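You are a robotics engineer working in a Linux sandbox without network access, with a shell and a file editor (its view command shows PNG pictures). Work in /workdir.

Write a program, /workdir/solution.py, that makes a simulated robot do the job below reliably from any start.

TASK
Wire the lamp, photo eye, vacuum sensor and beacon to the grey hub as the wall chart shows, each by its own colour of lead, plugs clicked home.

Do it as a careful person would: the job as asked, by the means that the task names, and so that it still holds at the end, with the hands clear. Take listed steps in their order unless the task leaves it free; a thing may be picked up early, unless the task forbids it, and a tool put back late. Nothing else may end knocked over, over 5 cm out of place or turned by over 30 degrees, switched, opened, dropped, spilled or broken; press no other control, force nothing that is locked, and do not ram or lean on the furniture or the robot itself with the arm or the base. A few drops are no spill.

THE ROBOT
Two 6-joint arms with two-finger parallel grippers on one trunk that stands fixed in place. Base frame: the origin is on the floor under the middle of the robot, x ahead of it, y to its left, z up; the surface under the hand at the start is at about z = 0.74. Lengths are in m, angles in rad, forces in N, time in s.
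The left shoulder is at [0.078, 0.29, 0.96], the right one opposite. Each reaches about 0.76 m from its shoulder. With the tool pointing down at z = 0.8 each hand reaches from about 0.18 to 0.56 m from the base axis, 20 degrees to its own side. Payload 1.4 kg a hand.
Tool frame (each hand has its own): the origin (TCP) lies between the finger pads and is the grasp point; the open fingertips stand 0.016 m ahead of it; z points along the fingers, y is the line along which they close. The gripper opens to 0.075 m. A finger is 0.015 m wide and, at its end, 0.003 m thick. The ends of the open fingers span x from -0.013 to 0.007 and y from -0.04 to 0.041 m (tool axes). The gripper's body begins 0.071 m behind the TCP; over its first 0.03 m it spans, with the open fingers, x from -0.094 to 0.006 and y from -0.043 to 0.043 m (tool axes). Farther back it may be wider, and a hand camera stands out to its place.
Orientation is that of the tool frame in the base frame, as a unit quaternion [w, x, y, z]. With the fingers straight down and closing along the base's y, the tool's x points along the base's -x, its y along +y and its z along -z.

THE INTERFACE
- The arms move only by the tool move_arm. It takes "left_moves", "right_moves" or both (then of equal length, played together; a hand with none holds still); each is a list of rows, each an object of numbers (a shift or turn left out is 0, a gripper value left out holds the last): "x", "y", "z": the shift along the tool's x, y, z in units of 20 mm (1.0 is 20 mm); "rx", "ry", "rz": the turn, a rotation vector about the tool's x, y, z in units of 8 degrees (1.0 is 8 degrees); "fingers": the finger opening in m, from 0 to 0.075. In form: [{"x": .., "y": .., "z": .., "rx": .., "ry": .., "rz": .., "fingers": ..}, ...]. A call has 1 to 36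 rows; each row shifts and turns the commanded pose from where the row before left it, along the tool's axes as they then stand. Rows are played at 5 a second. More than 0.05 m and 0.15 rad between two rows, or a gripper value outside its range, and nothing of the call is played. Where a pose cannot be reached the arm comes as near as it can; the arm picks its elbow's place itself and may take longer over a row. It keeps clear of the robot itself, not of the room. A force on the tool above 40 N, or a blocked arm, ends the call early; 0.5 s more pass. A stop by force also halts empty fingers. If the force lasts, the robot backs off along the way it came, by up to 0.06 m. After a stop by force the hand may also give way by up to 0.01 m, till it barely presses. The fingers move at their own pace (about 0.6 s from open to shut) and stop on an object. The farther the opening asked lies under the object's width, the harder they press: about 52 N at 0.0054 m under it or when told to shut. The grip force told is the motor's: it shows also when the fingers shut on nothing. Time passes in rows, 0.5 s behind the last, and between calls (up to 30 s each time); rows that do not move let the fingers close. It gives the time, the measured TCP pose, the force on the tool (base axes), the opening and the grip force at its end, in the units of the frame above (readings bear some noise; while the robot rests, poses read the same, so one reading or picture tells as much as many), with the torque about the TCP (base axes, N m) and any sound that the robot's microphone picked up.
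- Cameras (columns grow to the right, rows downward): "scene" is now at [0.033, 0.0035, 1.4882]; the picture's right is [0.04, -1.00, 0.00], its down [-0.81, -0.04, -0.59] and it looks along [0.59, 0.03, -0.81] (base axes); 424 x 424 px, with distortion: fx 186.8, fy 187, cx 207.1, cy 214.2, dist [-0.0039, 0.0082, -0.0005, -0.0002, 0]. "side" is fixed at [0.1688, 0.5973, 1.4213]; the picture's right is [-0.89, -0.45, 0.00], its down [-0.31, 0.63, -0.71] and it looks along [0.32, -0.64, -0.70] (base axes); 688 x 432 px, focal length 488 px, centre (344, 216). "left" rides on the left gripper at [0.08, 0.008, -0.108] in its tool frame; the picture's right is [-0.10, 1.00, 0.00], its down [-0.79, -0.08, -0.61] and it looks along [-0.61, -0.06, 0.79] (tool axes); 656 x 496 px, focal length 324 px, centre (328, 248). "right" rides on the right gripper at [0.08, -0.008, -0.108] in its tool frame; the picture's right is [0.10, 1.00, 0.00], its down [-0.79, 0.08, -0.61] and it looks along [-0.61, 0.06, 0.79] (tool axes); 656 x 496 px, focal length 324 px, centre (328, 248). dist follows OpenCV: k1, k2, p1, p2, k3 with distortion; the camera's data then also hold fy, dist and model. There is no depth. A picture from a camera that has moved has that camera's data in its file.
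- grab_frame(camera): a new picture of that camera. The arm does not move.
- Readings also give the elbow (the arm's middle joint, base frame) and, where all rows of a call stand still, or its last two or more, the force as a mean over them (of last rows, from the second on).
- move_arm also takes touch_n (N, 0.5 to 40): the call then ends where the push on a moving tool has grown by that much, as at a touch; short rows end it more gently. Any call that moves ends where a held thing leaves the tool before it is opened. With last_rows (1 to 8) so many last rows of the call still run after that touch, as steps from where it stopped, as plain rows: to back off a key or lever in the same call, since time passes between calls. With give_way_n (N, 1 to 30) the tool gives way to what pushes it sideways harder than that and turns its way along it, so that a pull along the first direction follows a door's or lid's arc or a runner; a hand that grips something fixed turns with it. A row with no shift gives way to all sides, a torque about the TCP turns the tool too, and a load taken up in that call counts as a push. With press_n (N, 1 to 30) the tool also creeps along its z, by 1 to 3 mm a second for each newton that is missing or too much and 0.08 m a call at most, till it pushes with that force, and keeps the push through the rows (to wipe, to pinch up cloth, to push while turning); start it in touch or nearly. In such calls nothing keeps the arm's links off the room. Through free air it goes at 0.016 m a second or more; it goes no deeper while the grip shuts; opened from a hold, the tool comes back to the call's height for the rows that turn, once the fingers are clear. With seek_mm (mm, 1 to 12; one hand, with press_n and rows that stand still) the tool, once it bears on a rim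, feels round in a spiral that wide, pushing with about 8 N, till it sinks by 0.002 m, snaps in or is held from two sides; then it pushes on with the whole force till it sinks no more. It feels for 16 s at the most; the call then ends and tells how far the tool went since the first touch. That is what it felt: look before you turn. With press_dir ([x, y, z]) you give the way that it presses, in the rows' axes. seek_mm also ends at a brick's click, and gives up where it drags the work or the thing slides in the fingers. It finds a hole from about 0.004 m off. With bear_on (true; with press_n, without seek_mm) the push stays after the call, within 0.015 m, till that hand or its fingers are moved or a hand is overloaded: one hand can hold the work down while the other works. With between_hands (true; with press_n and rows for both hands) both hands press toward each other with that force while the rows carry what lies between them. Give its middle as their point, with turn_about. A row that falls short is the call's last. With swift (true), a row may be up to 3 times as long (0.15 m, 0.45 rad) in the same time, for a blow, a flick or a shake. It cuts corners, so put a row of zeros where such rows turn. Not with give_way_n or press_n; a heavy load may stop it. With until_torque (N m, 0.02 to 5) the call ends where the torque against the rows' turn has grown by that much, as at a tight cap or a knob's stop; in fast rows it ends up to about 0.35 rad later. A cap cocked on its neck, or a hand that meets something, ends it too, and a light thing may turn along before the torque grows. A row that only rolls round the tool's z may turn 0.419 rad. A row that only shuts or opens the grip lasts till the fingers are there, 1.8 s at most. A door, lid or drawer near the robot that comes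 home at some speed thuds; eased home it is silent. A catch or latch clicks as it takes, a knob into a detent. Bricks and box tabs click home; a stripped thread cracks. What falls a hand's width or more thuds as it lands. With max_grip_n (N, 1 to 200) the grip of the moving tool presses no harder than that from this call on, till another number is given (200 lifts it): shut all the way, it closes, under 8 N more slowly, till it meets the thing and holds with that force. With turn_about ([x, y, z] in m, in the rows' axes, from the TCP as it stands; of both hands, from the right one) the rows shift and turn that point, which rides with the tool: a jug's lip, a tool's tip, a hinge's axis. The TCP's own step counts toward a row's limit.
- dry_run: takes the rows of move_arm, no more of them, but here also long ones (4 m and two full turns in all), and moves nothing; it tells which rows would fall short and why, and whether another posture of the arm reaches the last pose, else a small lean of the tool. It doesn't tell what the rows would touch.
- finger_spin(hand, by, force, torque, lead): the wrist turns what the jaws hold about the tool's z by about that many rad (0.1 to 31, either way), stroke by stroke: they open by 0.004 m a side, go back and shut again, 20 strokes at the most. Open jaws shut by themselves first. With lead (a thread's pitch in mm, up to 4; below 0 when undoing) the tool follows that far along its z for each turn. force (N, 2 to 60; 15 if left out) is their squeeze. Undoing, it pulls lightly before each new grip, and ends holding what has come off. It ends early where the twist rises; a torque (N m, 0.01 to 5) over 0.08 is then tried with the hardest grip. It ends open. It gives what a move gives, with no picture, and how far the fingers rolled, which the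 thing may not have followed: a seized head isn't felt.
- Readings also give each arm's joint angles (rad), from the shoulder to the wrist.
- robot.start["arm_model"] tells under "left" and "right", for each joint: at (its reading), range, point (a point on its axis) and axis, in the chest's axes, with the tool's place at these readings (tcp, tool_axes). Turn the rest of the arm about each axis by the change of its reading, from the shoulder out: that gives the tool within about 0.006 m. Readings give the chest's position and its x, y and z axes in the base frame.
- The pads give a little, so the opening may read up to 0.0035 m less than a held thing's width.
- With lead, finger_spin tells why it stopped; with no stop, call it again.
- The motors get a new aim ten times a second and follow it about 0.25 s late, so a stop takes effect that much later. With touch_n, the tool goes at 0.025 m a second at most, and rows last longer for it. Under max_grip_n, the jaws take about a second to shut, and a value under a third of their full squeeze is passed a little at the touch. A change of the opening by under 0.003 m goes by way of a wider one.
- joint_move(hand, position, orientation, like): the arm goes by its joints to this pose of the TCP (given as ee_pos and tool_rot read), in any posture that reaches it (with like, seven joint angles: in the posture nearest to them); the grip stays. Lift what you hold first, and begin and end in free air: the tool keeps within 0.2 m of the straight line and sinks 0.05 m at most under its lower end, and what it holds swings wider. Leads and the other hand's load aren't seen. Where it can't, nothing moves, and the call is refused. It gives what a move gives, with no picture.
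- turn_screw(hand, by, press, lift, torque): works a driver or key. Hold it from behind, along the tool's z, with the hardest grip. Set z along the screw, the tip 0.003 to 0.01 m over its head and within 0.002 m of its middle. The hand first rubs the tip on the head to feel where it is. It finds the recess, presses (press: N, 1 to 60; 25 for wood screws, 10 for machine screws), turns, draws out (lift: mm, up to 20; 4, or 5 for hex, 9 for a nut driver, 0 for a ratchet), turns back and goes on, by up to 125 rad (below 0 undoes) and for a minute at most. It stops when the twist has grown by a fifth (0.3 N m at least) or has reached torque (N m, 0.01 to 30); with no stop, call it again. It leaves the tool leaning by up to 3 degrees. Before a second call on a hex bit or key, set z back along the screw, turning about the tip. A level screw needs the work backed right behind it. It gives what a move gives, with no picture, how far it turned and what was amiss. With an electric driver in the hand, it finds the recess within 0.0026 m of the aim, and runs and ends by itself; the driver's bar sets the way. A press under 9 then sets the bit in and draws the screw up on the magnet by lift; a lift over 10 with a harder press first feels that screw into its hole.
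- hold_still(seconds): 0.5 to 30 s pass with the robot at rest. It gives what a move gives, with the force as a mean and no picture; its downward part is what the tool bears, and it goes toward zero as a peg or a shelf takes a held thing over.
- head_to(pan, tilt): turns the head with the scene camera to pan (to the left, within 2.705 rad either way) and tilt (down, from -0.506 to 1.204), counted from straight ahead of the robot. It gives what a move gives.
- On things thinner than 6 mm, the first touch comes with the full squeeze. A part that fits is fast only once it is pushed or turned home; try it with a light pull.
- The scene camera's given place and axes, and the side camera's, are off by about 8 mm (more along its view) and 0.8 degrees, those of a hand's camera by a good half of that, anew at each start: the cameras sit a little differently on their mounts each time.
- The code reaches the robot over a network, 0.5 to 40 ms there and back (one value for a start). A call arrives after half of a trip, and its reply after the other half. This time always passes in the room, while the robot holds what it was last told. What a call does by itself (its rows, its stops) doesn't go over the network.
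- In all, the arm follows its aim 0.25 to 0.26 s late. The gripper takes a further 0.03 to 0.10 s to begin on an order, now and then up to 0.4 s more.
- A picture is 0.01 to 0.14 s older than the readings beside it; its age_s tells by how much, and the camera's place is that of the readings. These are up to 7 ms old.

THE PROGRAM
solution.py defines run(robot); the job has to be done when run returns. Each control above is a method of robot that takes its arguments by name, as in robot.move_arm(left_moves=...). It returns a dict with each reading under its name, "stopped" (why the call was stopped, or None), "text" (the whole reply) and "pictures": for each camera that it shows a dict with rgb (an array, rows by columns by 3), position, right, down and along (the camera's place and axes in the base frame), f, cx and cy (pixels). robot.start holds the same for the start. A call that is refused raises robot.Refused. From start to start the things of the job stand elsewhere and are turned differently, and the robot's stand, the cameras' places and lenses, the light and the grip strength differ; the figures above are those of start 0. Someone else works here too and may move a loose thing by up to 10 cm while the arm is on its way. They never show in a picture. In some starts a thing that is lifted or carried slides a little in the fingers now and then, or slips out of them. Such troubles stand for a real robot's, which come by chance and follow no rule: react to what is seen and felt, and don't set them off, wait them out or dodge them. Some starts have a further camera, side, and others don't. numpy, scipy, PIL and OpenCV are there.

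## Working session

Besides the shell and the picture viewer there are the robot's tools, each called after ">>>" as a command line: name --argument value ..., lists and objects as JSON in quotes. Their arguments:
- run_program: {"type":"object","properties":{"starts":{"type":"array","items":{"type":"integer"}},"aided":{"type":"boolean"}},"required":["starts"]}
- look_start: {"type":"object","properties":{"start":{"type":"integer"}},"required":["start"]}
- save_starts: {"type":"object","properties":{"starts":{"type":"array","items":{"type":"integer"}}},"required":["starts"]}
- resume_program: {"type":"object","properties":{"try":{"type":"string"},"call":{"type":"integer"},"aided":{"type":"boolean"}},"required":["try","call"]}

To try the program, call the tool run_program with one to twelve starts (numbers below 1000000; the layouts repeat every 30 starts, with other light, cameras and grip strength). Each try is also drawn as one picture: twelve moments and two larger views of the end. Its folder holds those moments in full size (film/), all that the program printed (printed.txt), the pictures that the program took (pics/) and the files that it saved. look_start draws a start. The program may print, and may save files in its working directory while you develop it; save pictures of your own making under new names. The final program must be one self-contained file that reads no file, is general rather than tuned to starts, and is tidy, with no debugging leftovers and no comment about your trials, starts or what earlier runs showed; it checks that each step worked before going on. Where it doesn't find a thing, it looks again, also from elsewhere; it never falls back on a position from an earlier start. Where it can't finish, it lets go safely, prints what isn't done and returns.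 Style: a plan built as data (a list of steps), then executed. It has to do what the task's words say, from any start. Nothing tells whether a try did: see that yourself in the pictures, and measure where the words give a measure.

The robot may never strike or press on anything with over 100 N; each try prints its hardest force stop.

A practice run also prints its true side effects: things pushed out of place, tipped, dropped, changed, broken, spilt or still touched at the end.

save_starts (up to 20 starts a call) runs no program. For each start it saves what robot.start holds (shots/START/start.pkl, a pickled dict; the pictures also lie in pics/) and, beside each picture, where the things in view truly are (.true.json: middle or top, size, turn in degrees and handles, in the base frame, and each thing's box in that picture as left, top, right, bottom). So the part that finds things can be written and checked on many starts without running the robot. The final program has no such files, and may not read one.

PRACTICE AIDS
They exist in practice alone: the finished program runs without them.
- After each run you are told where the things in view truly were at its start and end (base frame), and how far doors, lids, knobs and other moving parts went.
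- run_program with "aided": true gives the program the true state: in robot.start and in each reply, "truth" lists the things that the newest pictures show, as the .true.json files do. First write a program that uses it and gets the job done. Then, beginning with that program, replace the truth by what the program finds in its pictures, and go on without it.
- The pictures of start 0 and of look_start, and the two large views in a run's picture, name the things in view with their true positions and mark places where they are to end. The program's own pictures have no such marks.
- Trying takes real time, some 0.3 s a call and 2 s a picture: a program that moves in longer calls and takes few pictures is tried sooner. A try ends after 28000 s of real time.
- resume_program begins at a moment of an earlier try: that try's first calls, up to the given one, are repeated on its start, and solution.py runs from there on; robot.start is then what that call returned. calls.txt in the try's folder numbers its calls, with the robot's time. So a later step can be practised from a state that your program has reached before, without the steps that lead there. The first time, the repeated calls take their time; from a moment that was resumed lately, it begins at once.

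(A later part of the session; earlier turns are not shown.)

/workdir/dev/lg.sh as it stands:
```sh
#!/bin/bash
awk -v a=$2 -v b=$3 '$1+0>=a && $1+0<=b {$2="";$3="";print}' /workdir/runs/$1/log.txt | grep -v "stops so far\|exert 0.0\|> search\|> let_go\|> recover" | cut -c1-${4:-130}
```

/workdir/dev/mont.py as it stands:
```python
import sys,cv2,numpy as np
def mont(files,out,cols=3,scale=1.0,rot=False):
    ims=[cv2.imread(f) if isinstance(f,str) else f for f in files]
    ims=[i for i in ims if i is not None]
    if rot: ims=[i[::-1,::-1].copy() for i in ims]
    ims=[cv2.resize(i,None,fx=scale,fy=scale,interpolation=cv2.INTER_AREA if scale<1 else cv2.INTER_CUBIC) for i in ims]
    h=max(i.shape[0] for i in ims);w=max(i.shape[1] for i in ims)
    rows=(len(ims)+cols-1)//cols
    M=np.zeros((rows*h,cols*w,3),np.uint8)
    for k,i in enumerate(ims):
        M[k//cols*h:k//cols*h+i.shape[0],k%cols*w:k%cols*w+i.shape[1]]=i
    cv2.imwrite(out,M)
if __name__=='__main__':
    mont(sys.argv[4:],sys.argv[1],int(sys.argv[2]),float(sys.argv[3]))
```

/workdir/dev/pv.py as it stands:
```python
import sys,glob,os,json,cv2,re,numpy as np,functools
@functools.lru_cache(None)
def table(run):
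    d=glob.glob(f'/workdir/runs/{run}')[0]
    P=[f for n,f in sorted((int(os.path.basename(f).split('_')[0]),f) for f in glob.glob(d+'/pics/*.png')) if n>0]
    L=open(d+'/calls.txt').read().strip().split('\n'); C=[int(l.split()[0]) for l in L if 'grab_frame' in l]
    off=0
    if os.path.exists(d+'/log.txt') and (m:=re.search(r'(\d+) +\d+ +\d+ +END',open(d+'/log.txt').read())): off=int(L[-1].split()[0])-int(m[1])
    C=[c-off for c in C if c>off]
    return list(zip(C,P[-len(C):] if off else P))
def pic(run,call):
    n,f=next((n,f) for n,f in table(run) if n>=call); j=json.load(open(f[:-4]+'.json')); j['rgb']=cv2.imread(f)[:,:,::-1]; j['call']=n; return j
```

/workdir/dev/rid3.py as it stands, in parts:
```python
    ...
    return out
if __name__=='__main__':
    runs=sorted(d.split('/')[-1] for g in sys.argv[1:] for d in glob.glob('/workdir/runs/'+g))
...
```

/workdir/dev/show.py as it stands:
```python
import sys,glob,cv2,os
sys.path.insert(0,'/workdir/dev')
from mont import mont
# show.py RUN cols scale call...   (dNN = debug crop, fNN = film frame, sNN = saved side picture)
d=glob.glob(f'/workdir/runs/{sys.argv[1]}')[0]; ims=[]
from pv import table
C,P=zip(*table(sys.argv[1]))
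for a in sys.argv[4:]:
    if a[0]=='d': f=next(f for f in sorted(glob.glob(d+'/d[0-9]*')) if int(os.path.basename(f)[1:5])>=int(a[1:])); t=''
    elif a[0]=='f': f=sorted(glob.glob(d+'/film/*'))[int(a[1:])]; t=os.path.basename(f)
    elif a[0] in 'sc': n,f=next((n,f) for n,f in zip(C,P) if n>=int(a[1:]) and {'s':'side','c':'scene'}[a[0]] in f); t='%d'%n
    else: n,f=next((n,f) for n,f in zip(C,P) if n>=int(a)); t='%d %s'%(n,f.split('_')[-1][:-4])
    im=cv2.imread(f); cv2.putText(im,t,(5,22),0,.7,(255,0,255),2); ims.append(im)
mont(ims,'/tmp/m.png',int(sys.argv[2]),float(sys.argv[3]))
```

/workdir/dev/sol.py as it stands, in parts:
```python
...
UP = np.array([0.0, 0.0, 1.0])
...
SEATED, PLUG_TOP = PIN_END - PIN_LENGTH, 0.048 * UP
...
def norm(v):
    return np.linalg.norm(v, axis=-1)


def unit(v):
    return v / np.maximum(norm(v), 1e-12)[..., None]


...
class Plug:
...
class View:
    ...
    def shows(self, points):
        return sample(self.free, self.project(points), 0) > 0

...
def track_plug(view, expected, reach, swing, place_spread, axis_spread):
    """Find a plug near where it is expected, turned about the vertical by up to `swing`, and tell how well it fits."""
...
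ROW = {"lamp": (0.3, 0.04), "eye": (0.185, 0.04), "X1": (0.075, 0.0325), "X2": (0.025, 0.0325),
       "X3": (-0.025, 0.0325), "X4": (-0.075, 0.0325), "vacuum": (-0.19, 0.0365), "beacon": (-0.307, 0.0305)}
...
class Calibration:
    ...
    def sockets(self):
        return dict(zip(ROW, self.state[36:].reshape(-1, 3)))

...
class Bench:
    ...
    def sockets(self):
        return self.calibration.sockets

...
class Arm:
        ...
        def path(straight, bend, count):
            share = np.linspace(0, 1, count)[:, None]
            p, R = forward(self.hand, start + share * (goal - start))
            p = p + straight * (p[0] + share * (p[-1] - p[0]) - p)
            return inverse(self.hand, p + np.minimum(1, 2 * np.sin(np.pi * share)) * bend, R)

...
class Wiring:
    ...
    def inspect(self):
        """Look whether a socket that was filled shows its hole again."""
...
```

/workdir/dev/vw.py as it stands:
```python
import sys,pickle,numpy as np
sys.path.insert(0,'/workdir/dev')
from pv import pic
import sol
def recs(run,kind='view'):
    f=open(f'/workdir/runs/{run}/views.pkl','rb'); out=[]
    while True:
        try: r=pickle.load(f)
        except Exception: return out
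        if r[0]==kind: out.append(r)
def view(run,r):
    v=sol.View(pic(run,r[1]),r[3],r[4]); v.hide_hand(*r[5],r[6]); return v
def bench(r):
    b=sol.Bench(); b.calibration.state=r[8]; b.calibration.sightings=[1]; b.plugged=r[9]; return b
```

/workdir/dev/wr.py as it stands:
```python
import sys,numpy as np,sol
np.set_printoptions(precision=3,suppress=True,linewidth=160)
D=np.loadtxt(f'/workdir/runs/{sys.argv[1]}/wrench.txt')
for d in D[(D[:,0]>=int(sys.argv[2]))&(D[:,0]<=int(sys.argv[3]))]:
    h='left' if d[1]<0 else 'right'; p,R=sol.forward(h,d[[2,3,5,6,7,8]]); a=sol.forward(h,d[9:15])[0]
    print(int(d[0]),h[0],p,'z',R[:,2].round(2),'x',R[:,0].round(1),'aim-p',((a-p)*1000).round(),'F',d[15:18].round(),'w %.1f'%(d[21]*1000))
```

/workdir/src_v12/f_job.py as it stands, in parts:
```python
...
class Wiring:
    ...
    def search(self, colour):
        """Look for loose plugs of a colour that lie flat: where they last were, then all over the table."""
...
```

```bash
cd /workdir/dev; python3 show.py 051_start312 3 0.7 587 602 619 655 684 687; grep -n "TEXT" ../runs/051_start312/log.txt | cut -c1-150; grep -n "def stands_at" -A14 ../src/b_vision.py; sed -n 1,60p hook.py | grep -n "TEXT" 
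```

```text
36: 117   174   158      TEXT ['heard: snap']
65: 169   248   226      TEXT ['heard: snap']
94: 222   317   291      TEXT ['heard: snap']
137: 304   426   405      TEXT ['heard: snap']
165: 351   489   481      TEXT ['heard: snap']
250: 493   717   737      TEXT ['heard: snap']
282: 549   796   815      TEXT ['heard: snap']
349: 663   953   998      TEXT ['heard: snap']
283:def stands_at(view, colour, socket):
284-    body = socket + 0.003 * CIRCLE + np.linspace(0.016, 0.028, 5)[:, None, None] * UP
285-    return sample(view.mask[colour] & view.free, view.project(body)).mean() > 0.5
286-
287-
288-def thick_places(view, colour):
289-    """Places on the table in front of which this colour shows about as thick as a plug."""
290-    thickness = cv2.distanceTransform(view.mask[colour] & view.free, cv2.DIST_L2, 5)
291-    rows, columns = np.nonzero(thickness > 2.5)
292-    places = view.on_level(np.c_[columns, rows], TABLE + BODY_RADIUS)
293-    ratio = thickness[rows, columns] / (BODY_RADIUS * view.scale(places))
294-    return thinned(places[(ratio > 0.7) & (ratio < 2.2) & (unit(view.place - places)[:, 2] > 0.4)], 0.002)
295-
296-
297-def find_lying(view, colour, seeds):
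```

View /tmp/m.png

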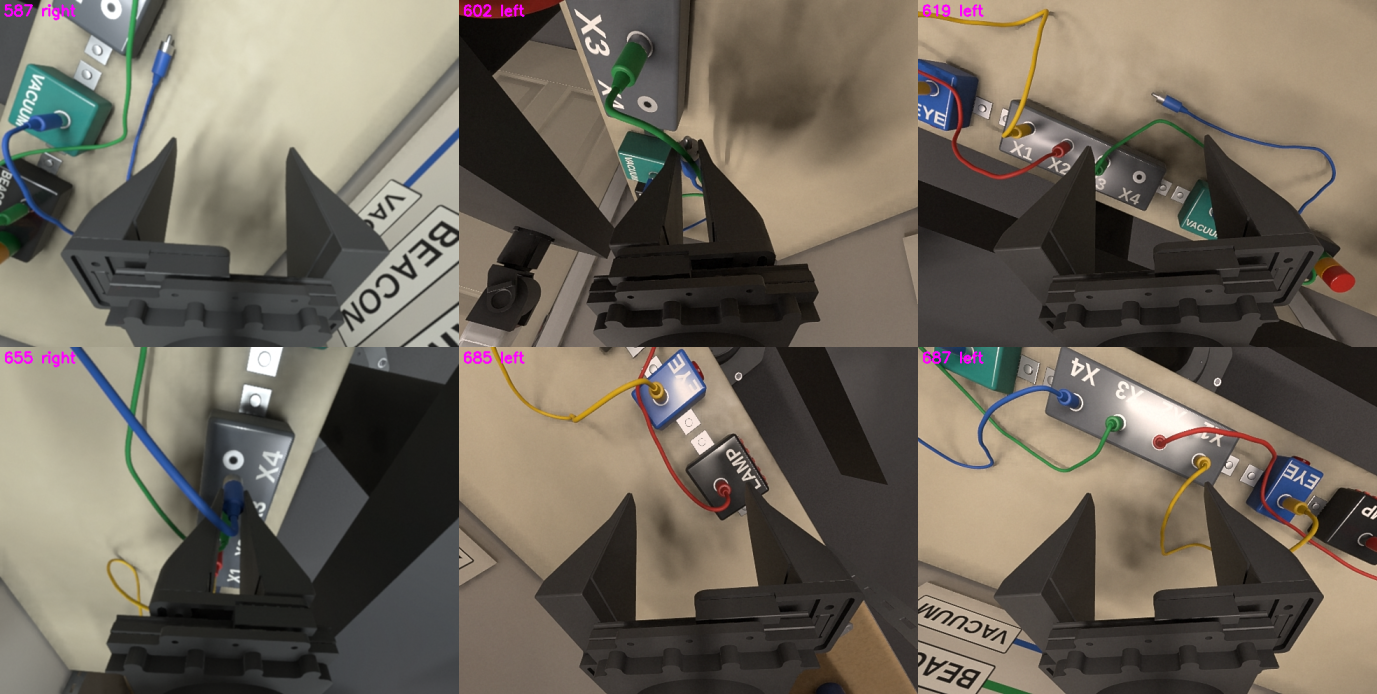

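```bash
cd /workdir; dev/lg.sh 051_start324 192 262 110 | grep -v "anchor" | head -44; dev/lg.sh 051_start324 590 625 110 | grep -v anchor | head -16;  dev/lg.sh 051_start324 680 715 110 | grep -v anchor | head -18; dev/lg.sh 051_start317 283 297 170; cd dev; python3 wr.py 051_start317 291 295
```

```text
194   > seat right X3 .
198   fit share 0.50 moved [ 0.1 0. -0.1]
198   fit share 0.56 moved [-0. -0.2 -1. ] SLID
198   held right a -8.0 s -3.8 off 0.0 w 13.0
200   fit share 0.62 moved [ 0.1 -0.2 -0.5]
200   fit share 0.69 moved [ 0.2 -0.5 -0.6] SLID
200   held right a -8.3 s -4.3 off 0.2 w 13.0
202   fit share 0.50 moved [-0.1 0.1 -0. ]
202   fit share 0.62 moved [ 0.1 -0.4 -0.4] SLID
202   held right a -8.3 s -4.3 off 0.2 w 13.0
208   exert -11.0 F [ 0.2 -0.5 9.2] pin [-0.5 -1.1 4.1] tilt 0.2
209   exert -20.0 F [ 0.5 -2. 19.6] pin [-3. -1.1 0.7] tilt 1.3
210   exert -27.0 F [ 0.9 -2.9 26.4] pin [-5.7 -3. -3.4] tilt 3.6
213   rub F [-2.2 -2.2 2.7] pin [-0.8 -0.3 3.8]
214   exert -11.0 F [ 0.9 -0.1 10.4] pin [-1.1 -0.7 2.6] tilt 1.0
215   exert -20.0 F [-0.8 -2.5 19.8] pin [-3.1 -1.3 0.6] tilt 2.3
216   exert -27.0 F [ 1.1 -2.9 26.5] pin [-6.1 -3.6 -3.9] tilt 4.8
226   fit share 0.44 moved [-0.1 0.3 1.4]
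226   fit share 0.48 moved [ 0.3 -1.6 -0.2] SLID
226   held right a -8.3 s -4.3 off 0.2 w 12.7
230   exert -11.0 F [ 0.3 -0.7 9.2] pin [-1.7 -0.4 3.8] tilt 0.5
231   exert -20.0 F [ 1.6 -0.7 20.2] pin [-3.3 -1.1 0.6] tilt 1.5
232   exert -27.0 F [ 1.1 -2.6 27.3] pin [-5.8 -2.7 -2.9] tilt 4.0
235   rub F [-1.9 -3. 4.7] pin [-0.7 -0.4 3.6]
236   exert -11.0 F [ 0.5 -0.2 10. ] pin [-0.9 -1. 2.7] tilt 0.4
237   exert -20.0 F [ 0.5 -1.8 19.6] pin [-3.1 -0.7 0.7] tilt 2.0
238   exert -27.0 F [ 1.4 -2.1 26.4] pin [-5.7 -2.7 -2.9] tilt 4.4
244   fit share 0.50 moved [-0.1 0.1 1.2]
244   fit share 0.56 moved [ 0.2 -1. -0.6] SLID
244   held right a -8.3 s -4.3 off 0.2 w 12.7
251   exert -11.0 F [ 0.4 -0.5 8.8] pin [-0.9 -1.5 3.4] tilt 0.4
252   exert -20.0 F [ 1.6 -1.1 20. ] pin [-3.5 -1.4 -0.1] tilt 1.8
253   exert -27.0 F [-0.2 -3.6 26.5] pin [-6.6 -3.5 -5.3] tilt 4.3
256   rub F [-2.3 -2.3 3. ] pin [-1.1 -0.5 3.4]
257   exert -11.0 F [ 1.4 0.3 11.3] pin [-1.8 -0.5 2.2] tilt 1.0
258   exert -20.0 F [ 0.3 -1.6 19.6] pin [-3.2 -1.1 0.3] tilt 2.2
259   exert -27.0 F [ 1.8 -2.3 27. ] pin [-6.1 -3. -4.4] tilt 4.6
592   > seat right X4 .
596   fit share 1.00 moved [-1. 0.3 -0.5]
596   held right a 0.6 s -4.9 off -0.6 w 12.7
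598   fit share 0.90 moved [-1.2 0.4 0.1]
598   held right a 1.1 s -4.2 off -0.8 w 12.7
602   exert -11.0 F [-0.4 -1.4 9.8] pin [-1.7 0.1 4.6] tilt 0.3
603   exert -20.0 F [ 1.1 -0.8 19.5] pin [-2.3 -0.1 1.9] tilt 0.6
604   exert -27.0 F [ 2.1 -1.3 26.9] pin [-4.8 -1.4 -0.5] tilt 1.8
607   rub F [-2.6 -1.7 3.8] pin [-0.9 -0.3 5. ]
608   exert -11.0 F [-0.4 -0.5 10. ] pin [-1.4 -0.2 4. ] tilt 0.2
609   exert -20.0 F [ 0.5 -0.5 19. ] pin [-2.1 -0.3 2.2] tilt 0.5
610   exert -27.0 F [ 2.3 -0.5 26.8] pin [-4.7 -1.3 -0.9] tilt 1.6
614   fit share 0.85 moved [-1.5 0.4 0.9]
614   held right a 1.9 s -3.5 off -1.1 w 12.7
619   exert -11.0 F [ 0.1 -0.8 9.4] pin [-2.2 0.1 5.2] tilt 0.4
620   exert -20.0 F [ 0.9 -0.4 18.8] pin [-2.9 -0.2 2.7] tilt 0.4
680   grip left w 12.7 F [-1.7 0.5 0. ] at [ 0.49 -0.071 0.919] z [ 0.01 -0.78 -0.63]
683   > seat left X4 .
687   fit share 1.00 moved [ 1.9 0.6 -0. ]
687   held left a -0.3 s -1.9 off 0.8 w 12.7
689   fit share 1.00 moved [1.9 0.5 0.1]
689   held left a -0.1 s -1.8 off 0.8 w 12.7
695   exert -11.0 F [-1.4 1.1 8.4] pin [-0.2 0.7 1.7] tilt 0.3
696   exert -20.0 F [ 1.2 0. 19.7] pin [-0.5 0.9 -0.9] tilt 0.4
697   exert -27.0 F [ 0.9 0.9 26. ] pin [-2.4 2.6 -3.1] tilt 0.9
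700   rub F [-2.1 0.7 3.6] pin [-0.5 0.1 2.3]
701   exert -11.0 F [ 0. 0.6 10. ] pin [-0.2 0.9 0.7] tilt 0.3
702   exert -20.0 F [ 1.8 0.1 19.7] pin [-0.4 1.1 -1. ] tilt 0.3
703   exert -27.0 F [ 1.6 0.3 26.3] pin [-2.7 2.8 -3.2] tilt 0.3
708   fit share 1.00 moved [1.7 0.5 0.3]
708   held left a -0.3 s -1.5 off 0.6 w 12.7
714   exert -11.0 F [-0.3 0.8 8.5] pin [-0.7 0.3 2.4] tilt 0.6
715   exert -20.0 F [ 0.8 0.3 18.6] pin [-0.7 1. -0.6] tilt 0.7
283   seen ybb
285   seen yy
287   seen r [0.506 0.383 0.744] yaw -29 oh 0.0
289   fit share 1.00 moved [-1.2 -1.8 -2. ]
289   grasp left cost 8.3 s -6.0 open 27 a -55 roll 32 [0.504 0.382 0.742] oh 0.0
292   fit share 0.97 moved [-0.3 0.7 0.8]
294   TEXT ['stopped in row 3 (left hand): the force on the tool passed its limit at 40 N (the readings are from after the stop); the commanded pose is now the measured o
296   > pick red {'X2': 5}
297   anchor left lag 10.1 moved [-0.1 -0.1 -0.4]
291 l [0.487 0.378 0.779] z [ 0.75  0.07 -0.66] x [-0.5  0.7 -0.5] aim-p [-2.  0. -5.] F [-0. -1.  2.] w 27.3
293 l [0.484 0.379 0.774] z [ 0.74  0.07 -0.66] x [-0.5  0.7 -0.5] aim-p [-2.  0. -3.] F [ 0. -0.  1.] w 27.3
294 l [0.492 0.38  0.768] z [ 0.74  0.07 -0.67] x [-0.5  0.7 -0.5] aim-p [10.  3. -6.] F [ 1. -0. -1.] w 27.3
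295 l [0.474 0.377 0.781] z [ 0.74  0.06 -0.67] x [-0.5  0.7 -0.5] aim-p [0. 0. 4.] F [ 2.  0. -1.] w 27.3
```

```bash
cd /workdir; grep "exert -[12]\|TEXT\|> seat" runs/051_start324/log.txt | awk '$1<190 || ($1>262 && $1<590) || $1>712' | cut -c1-5,18-100; cd dev; python3 wr.py 051_start324 693 707; python3 show.py 051_start324 3 0.7 202 226 598 614 689 708
```

```text
  94    > seat left X2 .
 107      exert -11.0 F [2.1 0.  8.1] pin [0.4 0.  1.1] tilt 0.4
 108      TEXT ['heard: snap']
 108      exert -20.0 F [ 1.2  0.3 17.1] pin [ 0.1  0.7 -4.4] tilt 0.5
 128    > seat left lamp .
 147      exert -11.0 F [-1.2 -1.4 10.2] pin [3.  0.  7.1] tilt 1.2
 148      exert -20.0 F [-1.8 -1.3 15.8] pin [ 0.7 -0.2  4.6] tilt 2.2
 149      exert -27.0 F [-1.1 -1.2 19. ] pin [-4.3 -0.4 -0.4] tilt 2.9
 153      exert -11.0 F [0.  0.2 7.6] pin [-4.7 -1.   0.5] tilt 1.1
 154      TEXT ['heard: snap']
 154      exert -20.0 F [-0.1 -0.7 13.9] pin [-7.3 -1.6 -4. ] tilt 1.3
 292    > seat left X3 .
 307      exert -11.0 F [-0.1 -0.1  8. ] pin [0.4 0.2 2.7] tilt 0.1
 308      TEXT ['heard: snap']
 308      exert -20.0 F [ 1.  -0.5 17.8] pin [ 0.2  0.9 -3.2] tilt 0.3
 363    > seat right beacon .
 373      exert -11.0 F [-0.2 -0.4  7.3] pin [-0.8  0.6  4.2] tilt 0.2
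 374      TEXT ['heard: snap']
 374      exert -20.0 F [ 1.1  0.3 15.7] pin [-1.3  0.8 -1.7] tilt 0.3
 458    > seat left X1 .
 469      exert -11.0 F [-1.   0.2 10.1] pin [ 4.2 -0.9  7. ] tilt 0.5
 470      exert -20.0 F [ 0.4  0.2 18.8] pin [4.2 0.2 5.7] tilt 0.4
 474      exert -11.0 F [-0.3  0.6 10.2] pin [ 3.6 -1.2  6.7] tilt 0.9
 475      exert -20.0 F [-0.6  0.7 18.6] pin [ 3.5 -0.9  5.8] tilt 0.5
 486      exert -11.0 F [-0.1  0.2  7.2] pin [-0.1 -0.2  2.4] tilt 0.9
 487      TEXT ['heard: snap']
 487      exert -20.0 F [ 1.6  0.2 16. ] pin [-0.4  0.4 -3.7] tilt 0.9
 544    > seat left eye .
 555      exert -11.0 F [0.8 0.1 7.8] pin [-0.8 -0.3  2.7] tilt 0.3
 556      TEXT ['heard: snap']
 556      exert -20.0 F [ 2.1 -0.4 16.6] pin [-1.  -0.3 -2.9] tilt 0.6
 714      exert -11.0 F [-0.3  0.8  8.5] pin [-0.7  0.3  2.4] tilt 0.6
 715      exert -20.0 F [ 0.8  0.3 18.6] pin [-0.7  1.  -0.6] tilt 0.7
 716      exert -27.0 F [ 0.8  0.5 26. ] pin [-2.8  2.5 -2.7] tilt 0.8
 720      exert -11.0 F [-0.6  0.9  9.9] pin [-0.1  1.2  1.4] tilt 0.2
 721      exert -20.0 F [ 1.2 -0.1 19.2] pin [-0.3  1.4 -0.4] tilt 0.1
 722      exert -27.0 F [ 1.   1.1 26.2] pin [-2.6  2.4 -2.7] tilt 0.6
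 733      exert -11.0 F [-1.1  1.  10. ] pin [ 4.3 -1.8  6.1] tilt 0.5
 734      exert -20.0 F [ 0.3  0.5 18.9] pin [ 3.9 -1.4  4.8] tilt 0.4
 735      exert -27.0 F [ 0.5  1.4 26.8] pin [ 1.4 -0.3  2.9] tilt 0.8
 739      exert -11.0 F [ 0.9 -0.2  9.8] pin [ 3.8 -1.8  6. ] tilt 1.0
 740      exert -20.0 F [-0.4  0.9 19. ] pin [ 3.6 -1.   4.8] tilt 1.0
 741      exert -27.0 F [-0.2  1.6 26.4] pin [1.2 0.1 2.8] tilt 0.7
 791    > seat right X4 .
 802      exert -11.0 F [ 0.1 -0.8  8.7] pin [-0.8 -0.2  3.1] tilt 0.3
 803      TEXT ['heard: snap']
 803      exert -20.0 F [ 0.6 -0.9 17.7] pin [-1.6 -0.5 -3. ] tilt 0.7
 837    > seat right vacuum .
 848      exert -11.0 F [1.7 0.3 8.8] pin [-0.5  0.   3.1] tilt 0.1
 849      TEXT ['heard: snap']
 849      exert -20.0 F [ 2.2  0.7 18. ] pin [-1.  -0.6 -2.4] tilt 0.6
693 l [0.375 0.043 0.814] z [-0.01 -0.01 -1.  ] x [-1.  -0.3  0. ] aim-p [-2.  2. -5.] F [-0. -0.  1.] w 12.7
694 l [0.374 0.045 0.813] z [-0.01 -0.01 -1.  ] x [-1.  -0.3  0. ] aim-p [-3.  2. -6.] F [ 1. -1.  3.] w 12.7
695 l [0.373 0.046 0.807] z [-0.02  0.   -1.  ] x [-1.  -0.3  0. ] aim-p [ -9.   9. -23.] F [-1.  1.  8.] w 12.7
696 l [0.373 0.047 0.805] z [-0.02  0.   -1.  ] x [-1.  -0.3  0. ] aim-p [-21.  21. -47.] F [ 1.  0. 20.] w 12.7
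697 l [0.371 0.048 0.803] z [-0.03  0.01 -1.  ] x [-1.  -0.3  0. ] aim-p [-28.  28. -63.] F [ 1.  1. 26.] w 12.7
698 l [0.373 0.046 0.809] z [-0.02 -0.01 -1.  ] x [-1.  -0.3  0. ] aim-p [-2.  2. -6.] F [-1.  1.  2.] w 12.7
699 l [0.373 0.046 0.808] z [-0.02 -0.01 -1.  ] x [-1.  -0.3  0. ] aim-p [ -4.   4. -12.] F [ 0. -0.  5.] w 12.7
700 l [0.373 0.046 0.808] z [-0.01 -0.01 -1.  ] x [-1.  -0.3  0. ] aim-p [ -4.   4. -12.] F [-2.  1.  4.] w 12.7
701 l [0.373 0.046 0.807] z [-0.01 -0.01 -1.  ] x [-1.  -0.3  0. ] aim-p [-11.  11. -27.] F [ 0.  1. 10.] w 12.7
702 l [0.373 0.047 0.805] z [-0.01 -0.01 -1.  ] x [-1.  -0.3  0. ] aim-p [-22.  21. -48.] F [ 2.  0. 20.] w 12.7
703 l [0.371 0.048 0.803] z [-0.02 -0.01 -1.  ] x [-1.  -0.3  0. ] aim-p [-29.  29. -63.] F [ 2.  0. 26.] w 12.7
704 l [0.373 0.046 0.809] z [-0.01 -0.02 -1.  ] x [-1.  -0.3  0. ] aim-p [-2.  2. -6.] F [-2.  1.  2.] w 12.7
705 l [0.37  0.048 0.822] z [-0.04  0.   -1.  ] x [-1.  -0.3  0. ] aim-p [ 4. -3.  9.] F [-0.  1. -1.] w 12.7
707 l [0.373 0.045 0.821] z [-0.02 -0.01 -1.  ] x [-1.  -0.3  0. ] aim-p [-1. -1.  0.] F [ 2. -0.  0.] w 12.7
```

View /tmp/m.png

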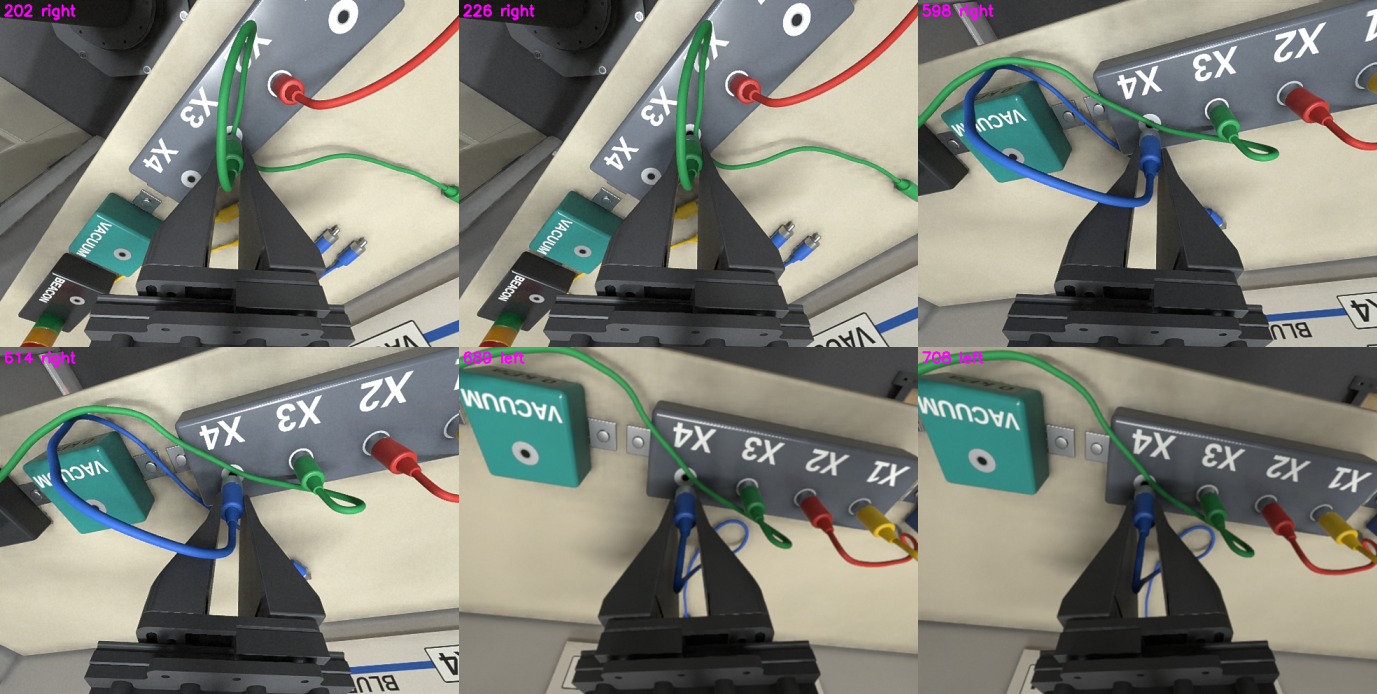

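```bash
cd /workdir/dev; cat > sf.py <<'E'
import sys,glob,re
for d in sorted(glob.glob('/workdir/runs/'+sys.argv[1])):
    cur=None; res=[]
    for l in open(d+'/log.txt'):
        w=l.split()
        if len(w)>4 and w[3]=='>' and w[4]=='seat': cur=[w[0],w[5][0]+w[6],[],None]; res.append(cur)
        elif cur and len(w)>4 and w[3]=='held' and not cur[2]: cur[3]=w[0]
        elif cur and len(w)>4 and w[3]=='exert' and w[4]=='-11.0': cur[2].append(float(re.search(r'pin \[(.*?)\]',l)[1].split()[2]))
        elif len(w)>4 and w[3]=='>' : cur=None if w[4] in('pick','tidy') else cur
    x=[r for r in res if len(r[2])>=3]
    if x: print(d.split('/')[-1],x)
E
python3 sf.py '0[345][0-9]_*' 2>/dev/null | tail -32
```

```text
030_start61 [['429', 'rX3', [8.2, 8.2, 6.0, 5.0], '434']]
031_start61 [['151', 'leye', [4.3, 4.2, 4.5, 3.9], '163'], ['244', 'leye', [5.1, 4.8, 4.3, 1.2], '253'], ['315', 'reye', [7.1, 7.5, 6.7, 7.2], '323']]
032_start59 [['105', 'llamp', [8.7, 8.6, 7.2, 6.8, 6.6, 6.4], '111'], ['201', 'llamp', [5.1, 1.6, 5.0, -0.6], '207']]
037_start51 [['467', 'rX4', [0.3, -3.0, 0.2, -3.3, -2.9], '474']]
037_start64 [['104', 'lX3', [6.9, 6.6, 3.6], '111']]
037_start77 [['355', 'leye', [3.8, 4.0, 5.2, 2.8, 7.9, 7.8], '361']]
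037_start91 [['220', 'rX1', [9.6, 9.7, 5.2, 4.9, 2.2], '226']]
040_start101 [['301', 'leye', [2.5, -0.2, 2.2], '307']]
040_start40 [['208', 'llamp', [5.1, 4.7, 4.9, 4.7, 4.7, 4.5], '214']]
040_start67 [['283', 'leye', [8.0, 7.7, 3.5], '289']]
042_start180 [['138', 'lX2', [5.7, 5.3, 2.1], '144'], ['317', 'leye', [8.0, 8.0, 8.7, 5.2], '323']]
042_start185 [['449', 'lX3', [7.9, 7.8, 4.5], '455']]
042_start193 [['449', 'lX3', [9.2, 9.0, 5.2], '455']]
045_start220 [['490', 'leye', [2.8, 1.3, 6.3, 1.3, 5.8, 0.5], '496'], ['836', 'rX3', [8.6, 8.3, 8.0, 8.1, 8.1, 8.3], '843']]
045_start221 [['767', 'rbeacon', [2.3, 1.6, 2.2, 1.5, 1.6, 1.6], '775'], ['875', 'rbeacon', [8.1, 8.4, 7.8, 4.9], '881']]
045_start227 [['257', 'rbeacon', [9.0, 9.1, 4.3], '263']]
049_start251 [['465', 'rbeacon', [2.5, -0.6, 4.9, 1.3, 2.9, -0.5], '472'], ['705', 'rbeacon', [5.8, -3.6, -0.8, -16.6, -1.0, -16.7], '712']]
049_start268 [['281', 'leye', [7.9, 7.8, 3.8], '287']]
050_start270 [['574', 'rX4', [6.3, 6.6, 6.3, 3.1], '580']]
050_start274 [['414', 'leye', [2.4, 0.3, 2.4], '420']]
050_start281 [['468', 'rX4', [4.8, 3.9, 4.7], '474']]
050_start299 [['291', 'lX3', [7.3, 7.3, 3.0], '297']]
051_start303 [['214', 'lX3', [7.6, 7.7, 5.5], '220'], ['509', 'leye', [8.0, 8.0, 4.3], '515']]
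051_start310 [['484', 'lvacuum', [5.0, 5.2, 4.9, 5.0, 4.5, 5.0], '490']]
051_start324 [['194', 'rX3', [4.1, 2.6, 3.8, 2.7, 3.4, 2.2], '202'], ['458', 'lX1', [7.0, 6.7, 2.4], '464'], ['592', 'rX4', [4.6, 4.0, 5.2, 4.0, 4.3, 3.1], '598'], ['683', 'lX4', [1.7, 0.7, 2.4, 1.4, 6.1, 6.0], '689']]
051_start326 [['400', 'leye', [2.6, 0.7, 6.3, 2.0], '406']]
```

```bash
cd /workdir/dev; cat > sf2.py <<'E'
import cv2,numpy as np
from pv import pic
from mont import mont
ims=[]
for run,c in [('037_start77',361),('040_start101',307),('040_start40',214),('045_start220',496),('045_start221',775),('049_start251',472),('050_start274',420),('050_start281',474),('051_start310',490),('051_start326',406),('050_start270',580),('051_start324',797)]:
    im=pic(run,c)['rgb'][120:400,190:470,::-1].copy(); cv2.putText(im,run+' %d'%c,(3,15),0,.5,(255,0,255),1); ims.append(im)
mont(ims,'/tmp/m.png',4,1.1)
E
dev=1; ../dev/lg.sh 051_start324 791 800 | grep held; python3 sf2.py
```

```text
795   held right a -0.3 s -3.8 off 0.5 w 12.7
797   held right a -0.1 s -3.5 off 0.4 w 12.7
```

View /tmp/m.png

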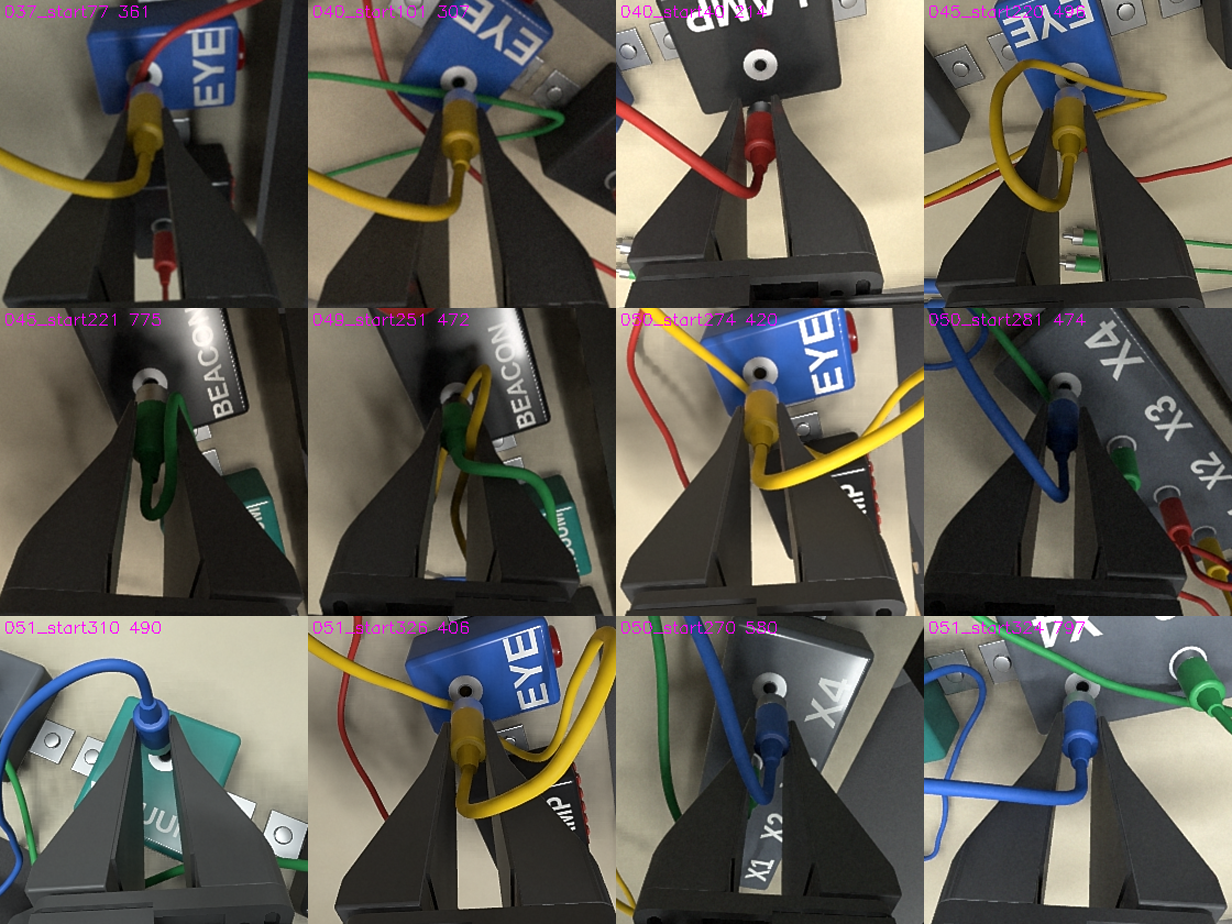

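```bash
cd /workdir; sed -n 178,282p src/b_vision.py; grep -n "'view'" dev/hook.py
```

```text
            if (abs(area - np.pi * size[0] * size[1] / 4) < 0.04 * area
                    and norm(hole[:, 0].mean(0) - middle) < 0.08 * max(size)
                    and 0.06 * area < cv2.contourArea(hole) < 0.4 * area
                    and all(norm(spot - middle) > 4 for spot in spots)):
                spots.append(np.array(middle))
    return np.reshape(spots, (-1, 2))


def find_ring(view, guess, span):
    """The middle of a socket's white ring within `span` of the guess, or None."""
    if view.shows(guess + RING_RADIUS * CIRCLE).mean() < 0.5 or unit(view.place - guess)[2] < 0.35:
        return None
    white = view.shade["white"]
    steps = np.arange(-span, span + 1e-4, 0.001)
    tries = guess + np.transpose(grid(steps, steps, [0]))
    inner, outer = (sample(white, view.project(tries[:, None] + (RING_RADIUS + d) * CIRCLE)) for d in (-0.001, 0.001))
    start = centre = tries[np.tanh(5 * (inner - outer) / (inner + outer + 10)).mean(1).argmax()]

    def misfit(x):
        return np.r_[4 * dot(view.project(x + RING_RADIUS * CIRCLE) - edges, normals)[good], (x - start) / 0.006]

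    for reach in (3, 2):
        pixels, normals = view.normals(centre + RING_RADIUS * CIRCLE, np.cross(UP, CIRCLE))
        edges, strength = find_edges(white, pixels, normals, reach)
        good = (strength > max(2, 0.3 * np.median(strength))) & (sample(view.free, edges, 0) > 0)
        centre = refine(misfit, centre, 3)
    if (abs(misfit(centre)[:-3]) < 2).sum() < 0.55 * len(CIRCLE) or norm(centre - start) > 0.07 * norm(view.place - start):
        return None
    return view.on_level(view.project(centre), guess[2])


def plug_outline(view, centre, axis):
    """Pixels on the outline of the coloured part of plugs, with their outward normals."""
    along, share, rim = PLUG_SAMPLES
    centre, axis = centre[..., None, :], axis[..., None, :]
    ahead = dot(view.place - centre, axis)
    toward = view.place - centre - axis * ahead[..., None]
    limb = np.arccos(BODY_RADIUS / np.maximum(norm(toward), BODY_RADIUS))
    angle = np.where((rim < 0) & (ahead < -BODY_HALF), np.pi + share * (np.pi - limb), share * limb)[..., None]
    radial = np.cos(angle) * unit(toward) + np.sin(angle) * np.cross(axis, unit(toward))
    points = centre + along[:, None] * axis + np.interp(along, *PLUG_PROFILE)[:, None] * radial
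    pixels, normals = view.normals(points, np.where(rim[:, None] == 0, axis, np.cross(axis, radial)))
    outward = view.project(points + 1e-4 * np.where(rim[:, None] == 0, radial, rim[:, None] * axis)) - pixels
    return pixels, normals * np.sign(dot(normals, outward))[..., None]


def plug_covers(view, centre, axis, pixels):
    depths = norm(centre - view.place) + np.linspace(-0.035, 0.035, 71)
    points = view.place - centre + view.ray(pixels)[:, None] * depths[:, None]
    along = points @ axis
    return (dot(points, points) - along ** 2 < np.interp(along, *PLUG_PROFILE, left=0, right=0) ** 2).any(1)


def plug_scores(view, colour, centres, axes, slack):
    """How much of each outline has the lead's colour just inside it and not just outside."""
    pixels, normals = plug_outline(view, centres, axes)
    step = normals * slack * view.scale(centres)[..., None, None]
    inside, outside = sample(view.mask[colour], pixels - step), sample(view.mask[colour], pixels + step)
    return np.where(sample(view.free, pixels - step, 0) > 0, inside - outside, 0.4).mean(-1)


def fit_plug(view, start, prior, frame, place_spread, axis_spread):
    """Fit the outline, from `start`, with the spreads of `prior` given along the frame's axes.

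    Gives the plug and the share of its visible outline that fits.
    """
    spread = np.r_[place_spread, axis_spread]

    def pose(x):
        return prior.centre + frame @ x[:3], unit(prior.axis + frame @ x[3:])

    def misfit(x):
        return np.r_[dot(plug_outline(view, *pose(x))[0] - edges, normals)[good] * 4 / reach, x / spread]

    x = np.r_[(start.centre - prior.centre) @ frame, (start.axis - prior.axis) @ frame]
    for reach in (5, 3, 2):
        pixels, normals = plug_outline(view, *pose(x))
        edges, strength = find_edges(view.shade[prior.colour], pixels, normals, reach)
        visible = ~plug_covers(view, *pose(x), pixels + 1.5 * normals) & (sample(view.free, pixels - normals, 0) > 0)
        good = visible & (strength > 1.0)
        x = refine(misfit, x, 2)
    return Plug(prior.colour, *pose(x)), (abs(misfit(x)[:-6]) < 2).sum() / max(visible.sum(), 16)


def track_plug(view, expected, reach, swing, place_spread, axis_spread):
    """Find a plug near where it is expected, turned about the vertical by up to `swing`, and tell how well it fits."""
    steps = np.arange(-reach, reach + 1e-4, 0.001)
    shifts = np.transpose(grid(steps, steps, [0])) @ view.axes.T
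    angles = np.arange(-swing, swing + 1e-4, 0.1)
    axes = turn(np.outer(angles, UP)) @ expected.axis
    scores = np.array([plug_scores(view, expected.colour, expected.centre + shifts, axis, 0.0013) for axis in axes])
    k, j = np.unravel_index(np.argmax(scores - 8 * norm(shifts) - 0.2 * abs(angles)[:, None]), scores.shape)
    guess = Plug(expected.colour, expected.centre + shifts[j], axes[k])
    plug, share = fit_plug(view, guess, expected, np.eye(3), place_spread, axis_spread)
    return plug, share * (scores[k, j] > 0.2 and scores[k, j] + share > 0.95)


def find_offered(view, expected):
    """Find a plug in the other hand. Its distance is known better than its size in the picture tells it."""
    plug, share = track_plug(view, expected, 0.014, 0, [0.002] * 3, [0.012] * 3)
    sight = unit(plug.centre - view.place)
    farther = (plug.centre - expected.centre) @ sight
    return Plug(plug.colour, plug.centre + (np.clip(farther, -0.004, 0) - farther) * sight, plug.axis), share


47:def cb_look(v,a,learn=False): pickle.dump(('view',G['n'],a.hand,v.place,v.axes,v.tool,a.width,G['truth'],a.calibration.state,dict(a.bench.plugged)),PK); PK.flush()
```

```bash
cd /workdir/dev; cat > hi.py <<'E'
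import glob,os,inspect,multiprocessing as mp
from vw import *
from sol import *
exec(inspect.getsource(find_ring).replace('def find_ring','def part_ring').replace('0.55 * len','0.33 * len'))
def one(run):
    out=[]
    R=recs(run); b=bench(R[-1])
    for r in R:
        if len(r[9])<8: continue
        v=view(run,r)
        for name,c in r[9].items():
            s=b.sockets[name]; ctr=s+SEATED*UP; d=unit(v.place-ctr)
            if not 0.45<d[2]<0.9 or not v.shows(np.array([s,ctr])).all() or norm(v.place-s)>0.33: continue
            plug,share=track_plug(v,Plug(c,ctr,-UP),0.007,0,[0.003]*3,[0.02]*3)
            if share<0.6: continue
            def height(foot):
                ray=unit(plug.centre-v.place); h=unit(ray*[1,1,0])
                t=((foot-v.place)@h)/(ray@h); return (v.place+t*ray-foot)[2]-SEATED
            ring=part_ring(v,s,0.004)
            out.append((run,r[1],name,round(d[2],2),round(norm(v.place-s),2),round(share,2),round(1000*height(s),1),np.nan if ring is None else round(1000*height(ring),1)))
    return out
if __name__=='__main__':
    runs=[os.path.basename(d) for d in sorted(glob.glob('../runs/'+sys.argv[1]))]
    with mp.Pool(8) as P: A=sum(P.map(one,runs),[])
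    pickle.dump(A,open('/tmp/hi.pkl','wb'))
    raw=np.array([a[6] for a in A]); rg=np.array([a[7] for a in A])
    print(len(A),'raw',np.percentile(raw,[1,10,50,90,99]),'ring',np.isfinite(rg).sum(),np.nanpercentile(rg,[1,10,50,90,99]))
    for n in ROW: k=np.array([a[2]==n for a in A]); print(n,k.sum(),np.percentile(raw[k],[5,50,95]).round(1),np.isfinite(rg[k]).sum(),np.nanpercentile(rg[k],[5,50,95]).round(1))
    for a in A:
        if a[7]>2.2 or ('312' in a[0] and a[2]=='X3'): print(*a)
E
nproc; time python3 hi.py '05[01]_*'
```

```text
2
59 raw [-5.54 -2.96 -0.7   1.22  2.32] ring 58 [-2.672 -1.6   -0.65   0.69   3.616]
lamp 3 [-1.4 -0.5 -0.4] 3 [-1.  -0.9 -0.5]
eye 22 [-3.2 -1.1  0.6] 21 [-1.5 -0.6  0.4]
X1 6 [-1.2 -0.4  1.1] 6 [-1.3  0.6  3.8]
X2 5 [-1.3 -0.2  2.7] 5 [-1.1 -0.7  2.3]
X3 3 [-2.2 -0.3  0.4] 3 [-0.8 -0.7  0.5]
X4 12 [-1.   0.6  1.4] 12 [-2.3 -0.4  0.9]
vacuum 6 [-4.7 -3.5 -0.8] 6 [-1.7 -1.1 -0.7]
beacon 2 [-6.3 -3.   0.3] 2 [-2.8 -1.6 -0.5]
050_start271 532 X2 0.83 0.31 0.83 2.9 3.1
050_start283 591 eye 0.89 0.32 0.94 0.6 2.5
050_start290 517 X1 0.89 0.33 0.84 1.5 4.3
real	0m3.225s
user	0m5.468s
sys	0m0.514s
```

```bash
cd /workdir; python3 dev/sm.py '037_*' '040_*' '042_*' '045_*' '049_*' '050_*' '051_*' > /tmp/all.txt; python3 - <<'E'
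import re
run=None
for l in open('/tmp/all.txt'):
    if l.startswith('0'): run=l.strip()
    for m in re.finditer(r'(\S+) !(\d+):\[\w+ hand is held back\]((?: \S+){0,4})',l):
        if not m[1].startswith('P') or m[1]=='P': print(run,l.split()[1],m[1],m[2],'->',m[3][:50])
    for m in re.finditer(r'(\S+ \S+) <(\d+) heard: pop>',l): print('   POP',run,l.split()[1],m[1],m[2])
E
grep -c REPRESS /tmp/all.txt; grep -o "REPRESS[^ ]* [^ ]* [^ ]*" /tmp/all.txt | head
```

```text
   POP 037_start51 yellow: H Sreye.* 267
   POP 037_start51 blue: on tool] 467
037_start51 yellow: DRAGr-90/s0.0 846 ->  P DRAG <868 the
037_start51 yellow: DRAGr-90/s0.0 1013 ->  P DRAG <1044 heard:
040_start101 green: Srbea 539 ->  Srbea.* T I
042_start200 red: pop> 457 ->  DOWN Pl111 H SrX2.*
   POP 042_start200 red: hold] HANG 456
   POP 042_start200 red: P DRAGr-90/s0.0 560
   POP 042_start200 green: hold] HANG 1025
045_start211 green: DRAGr-70/s0.0 442 ->  P DRAGl90/s0.0 Pl-90 H
045_start220 green: DOWN 920 ->  <923 right OOR> DOWN
045_start221 green: pop> 650 ->  SlX3.* Pl-105 !705:[green plug
   POP 045_start221 green: DRAGl-90/s0.0 HANG 650
045_start223 blue: SrX4 374 ->  SrX4 !386:[right hand is
045_start223 blue: SrX4 399 ->  DOWN Pl-105 !414:[blue plug
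045_start227 blue: SWING 608 ->  SWING !631:[right hand is
   POP 045_start230 yellow: was] HANG 283
045_start239 red: DRAGl-90/s0.0 176 ->  P DRAGr110/s0.0 Pr111 H
049_start241 green: tw 601 ->  tw tw tw tw
049_start251 yellow: Sleye 1021 ->  Sleye !1024:[left hand is
049_start251 yellow: Sleye 1031 ->  DOWN Pr-90 H Sleye.*
050_start277 green: N> 248 ->  <249 the left forearm
051_start312 blue: H 602 ->  H !606:[left hand is
051_start312 blue: H 609 ->  DOWN Pl111 H SrX4.*
1
REPRESS. REPRESS. REPRESS.
```

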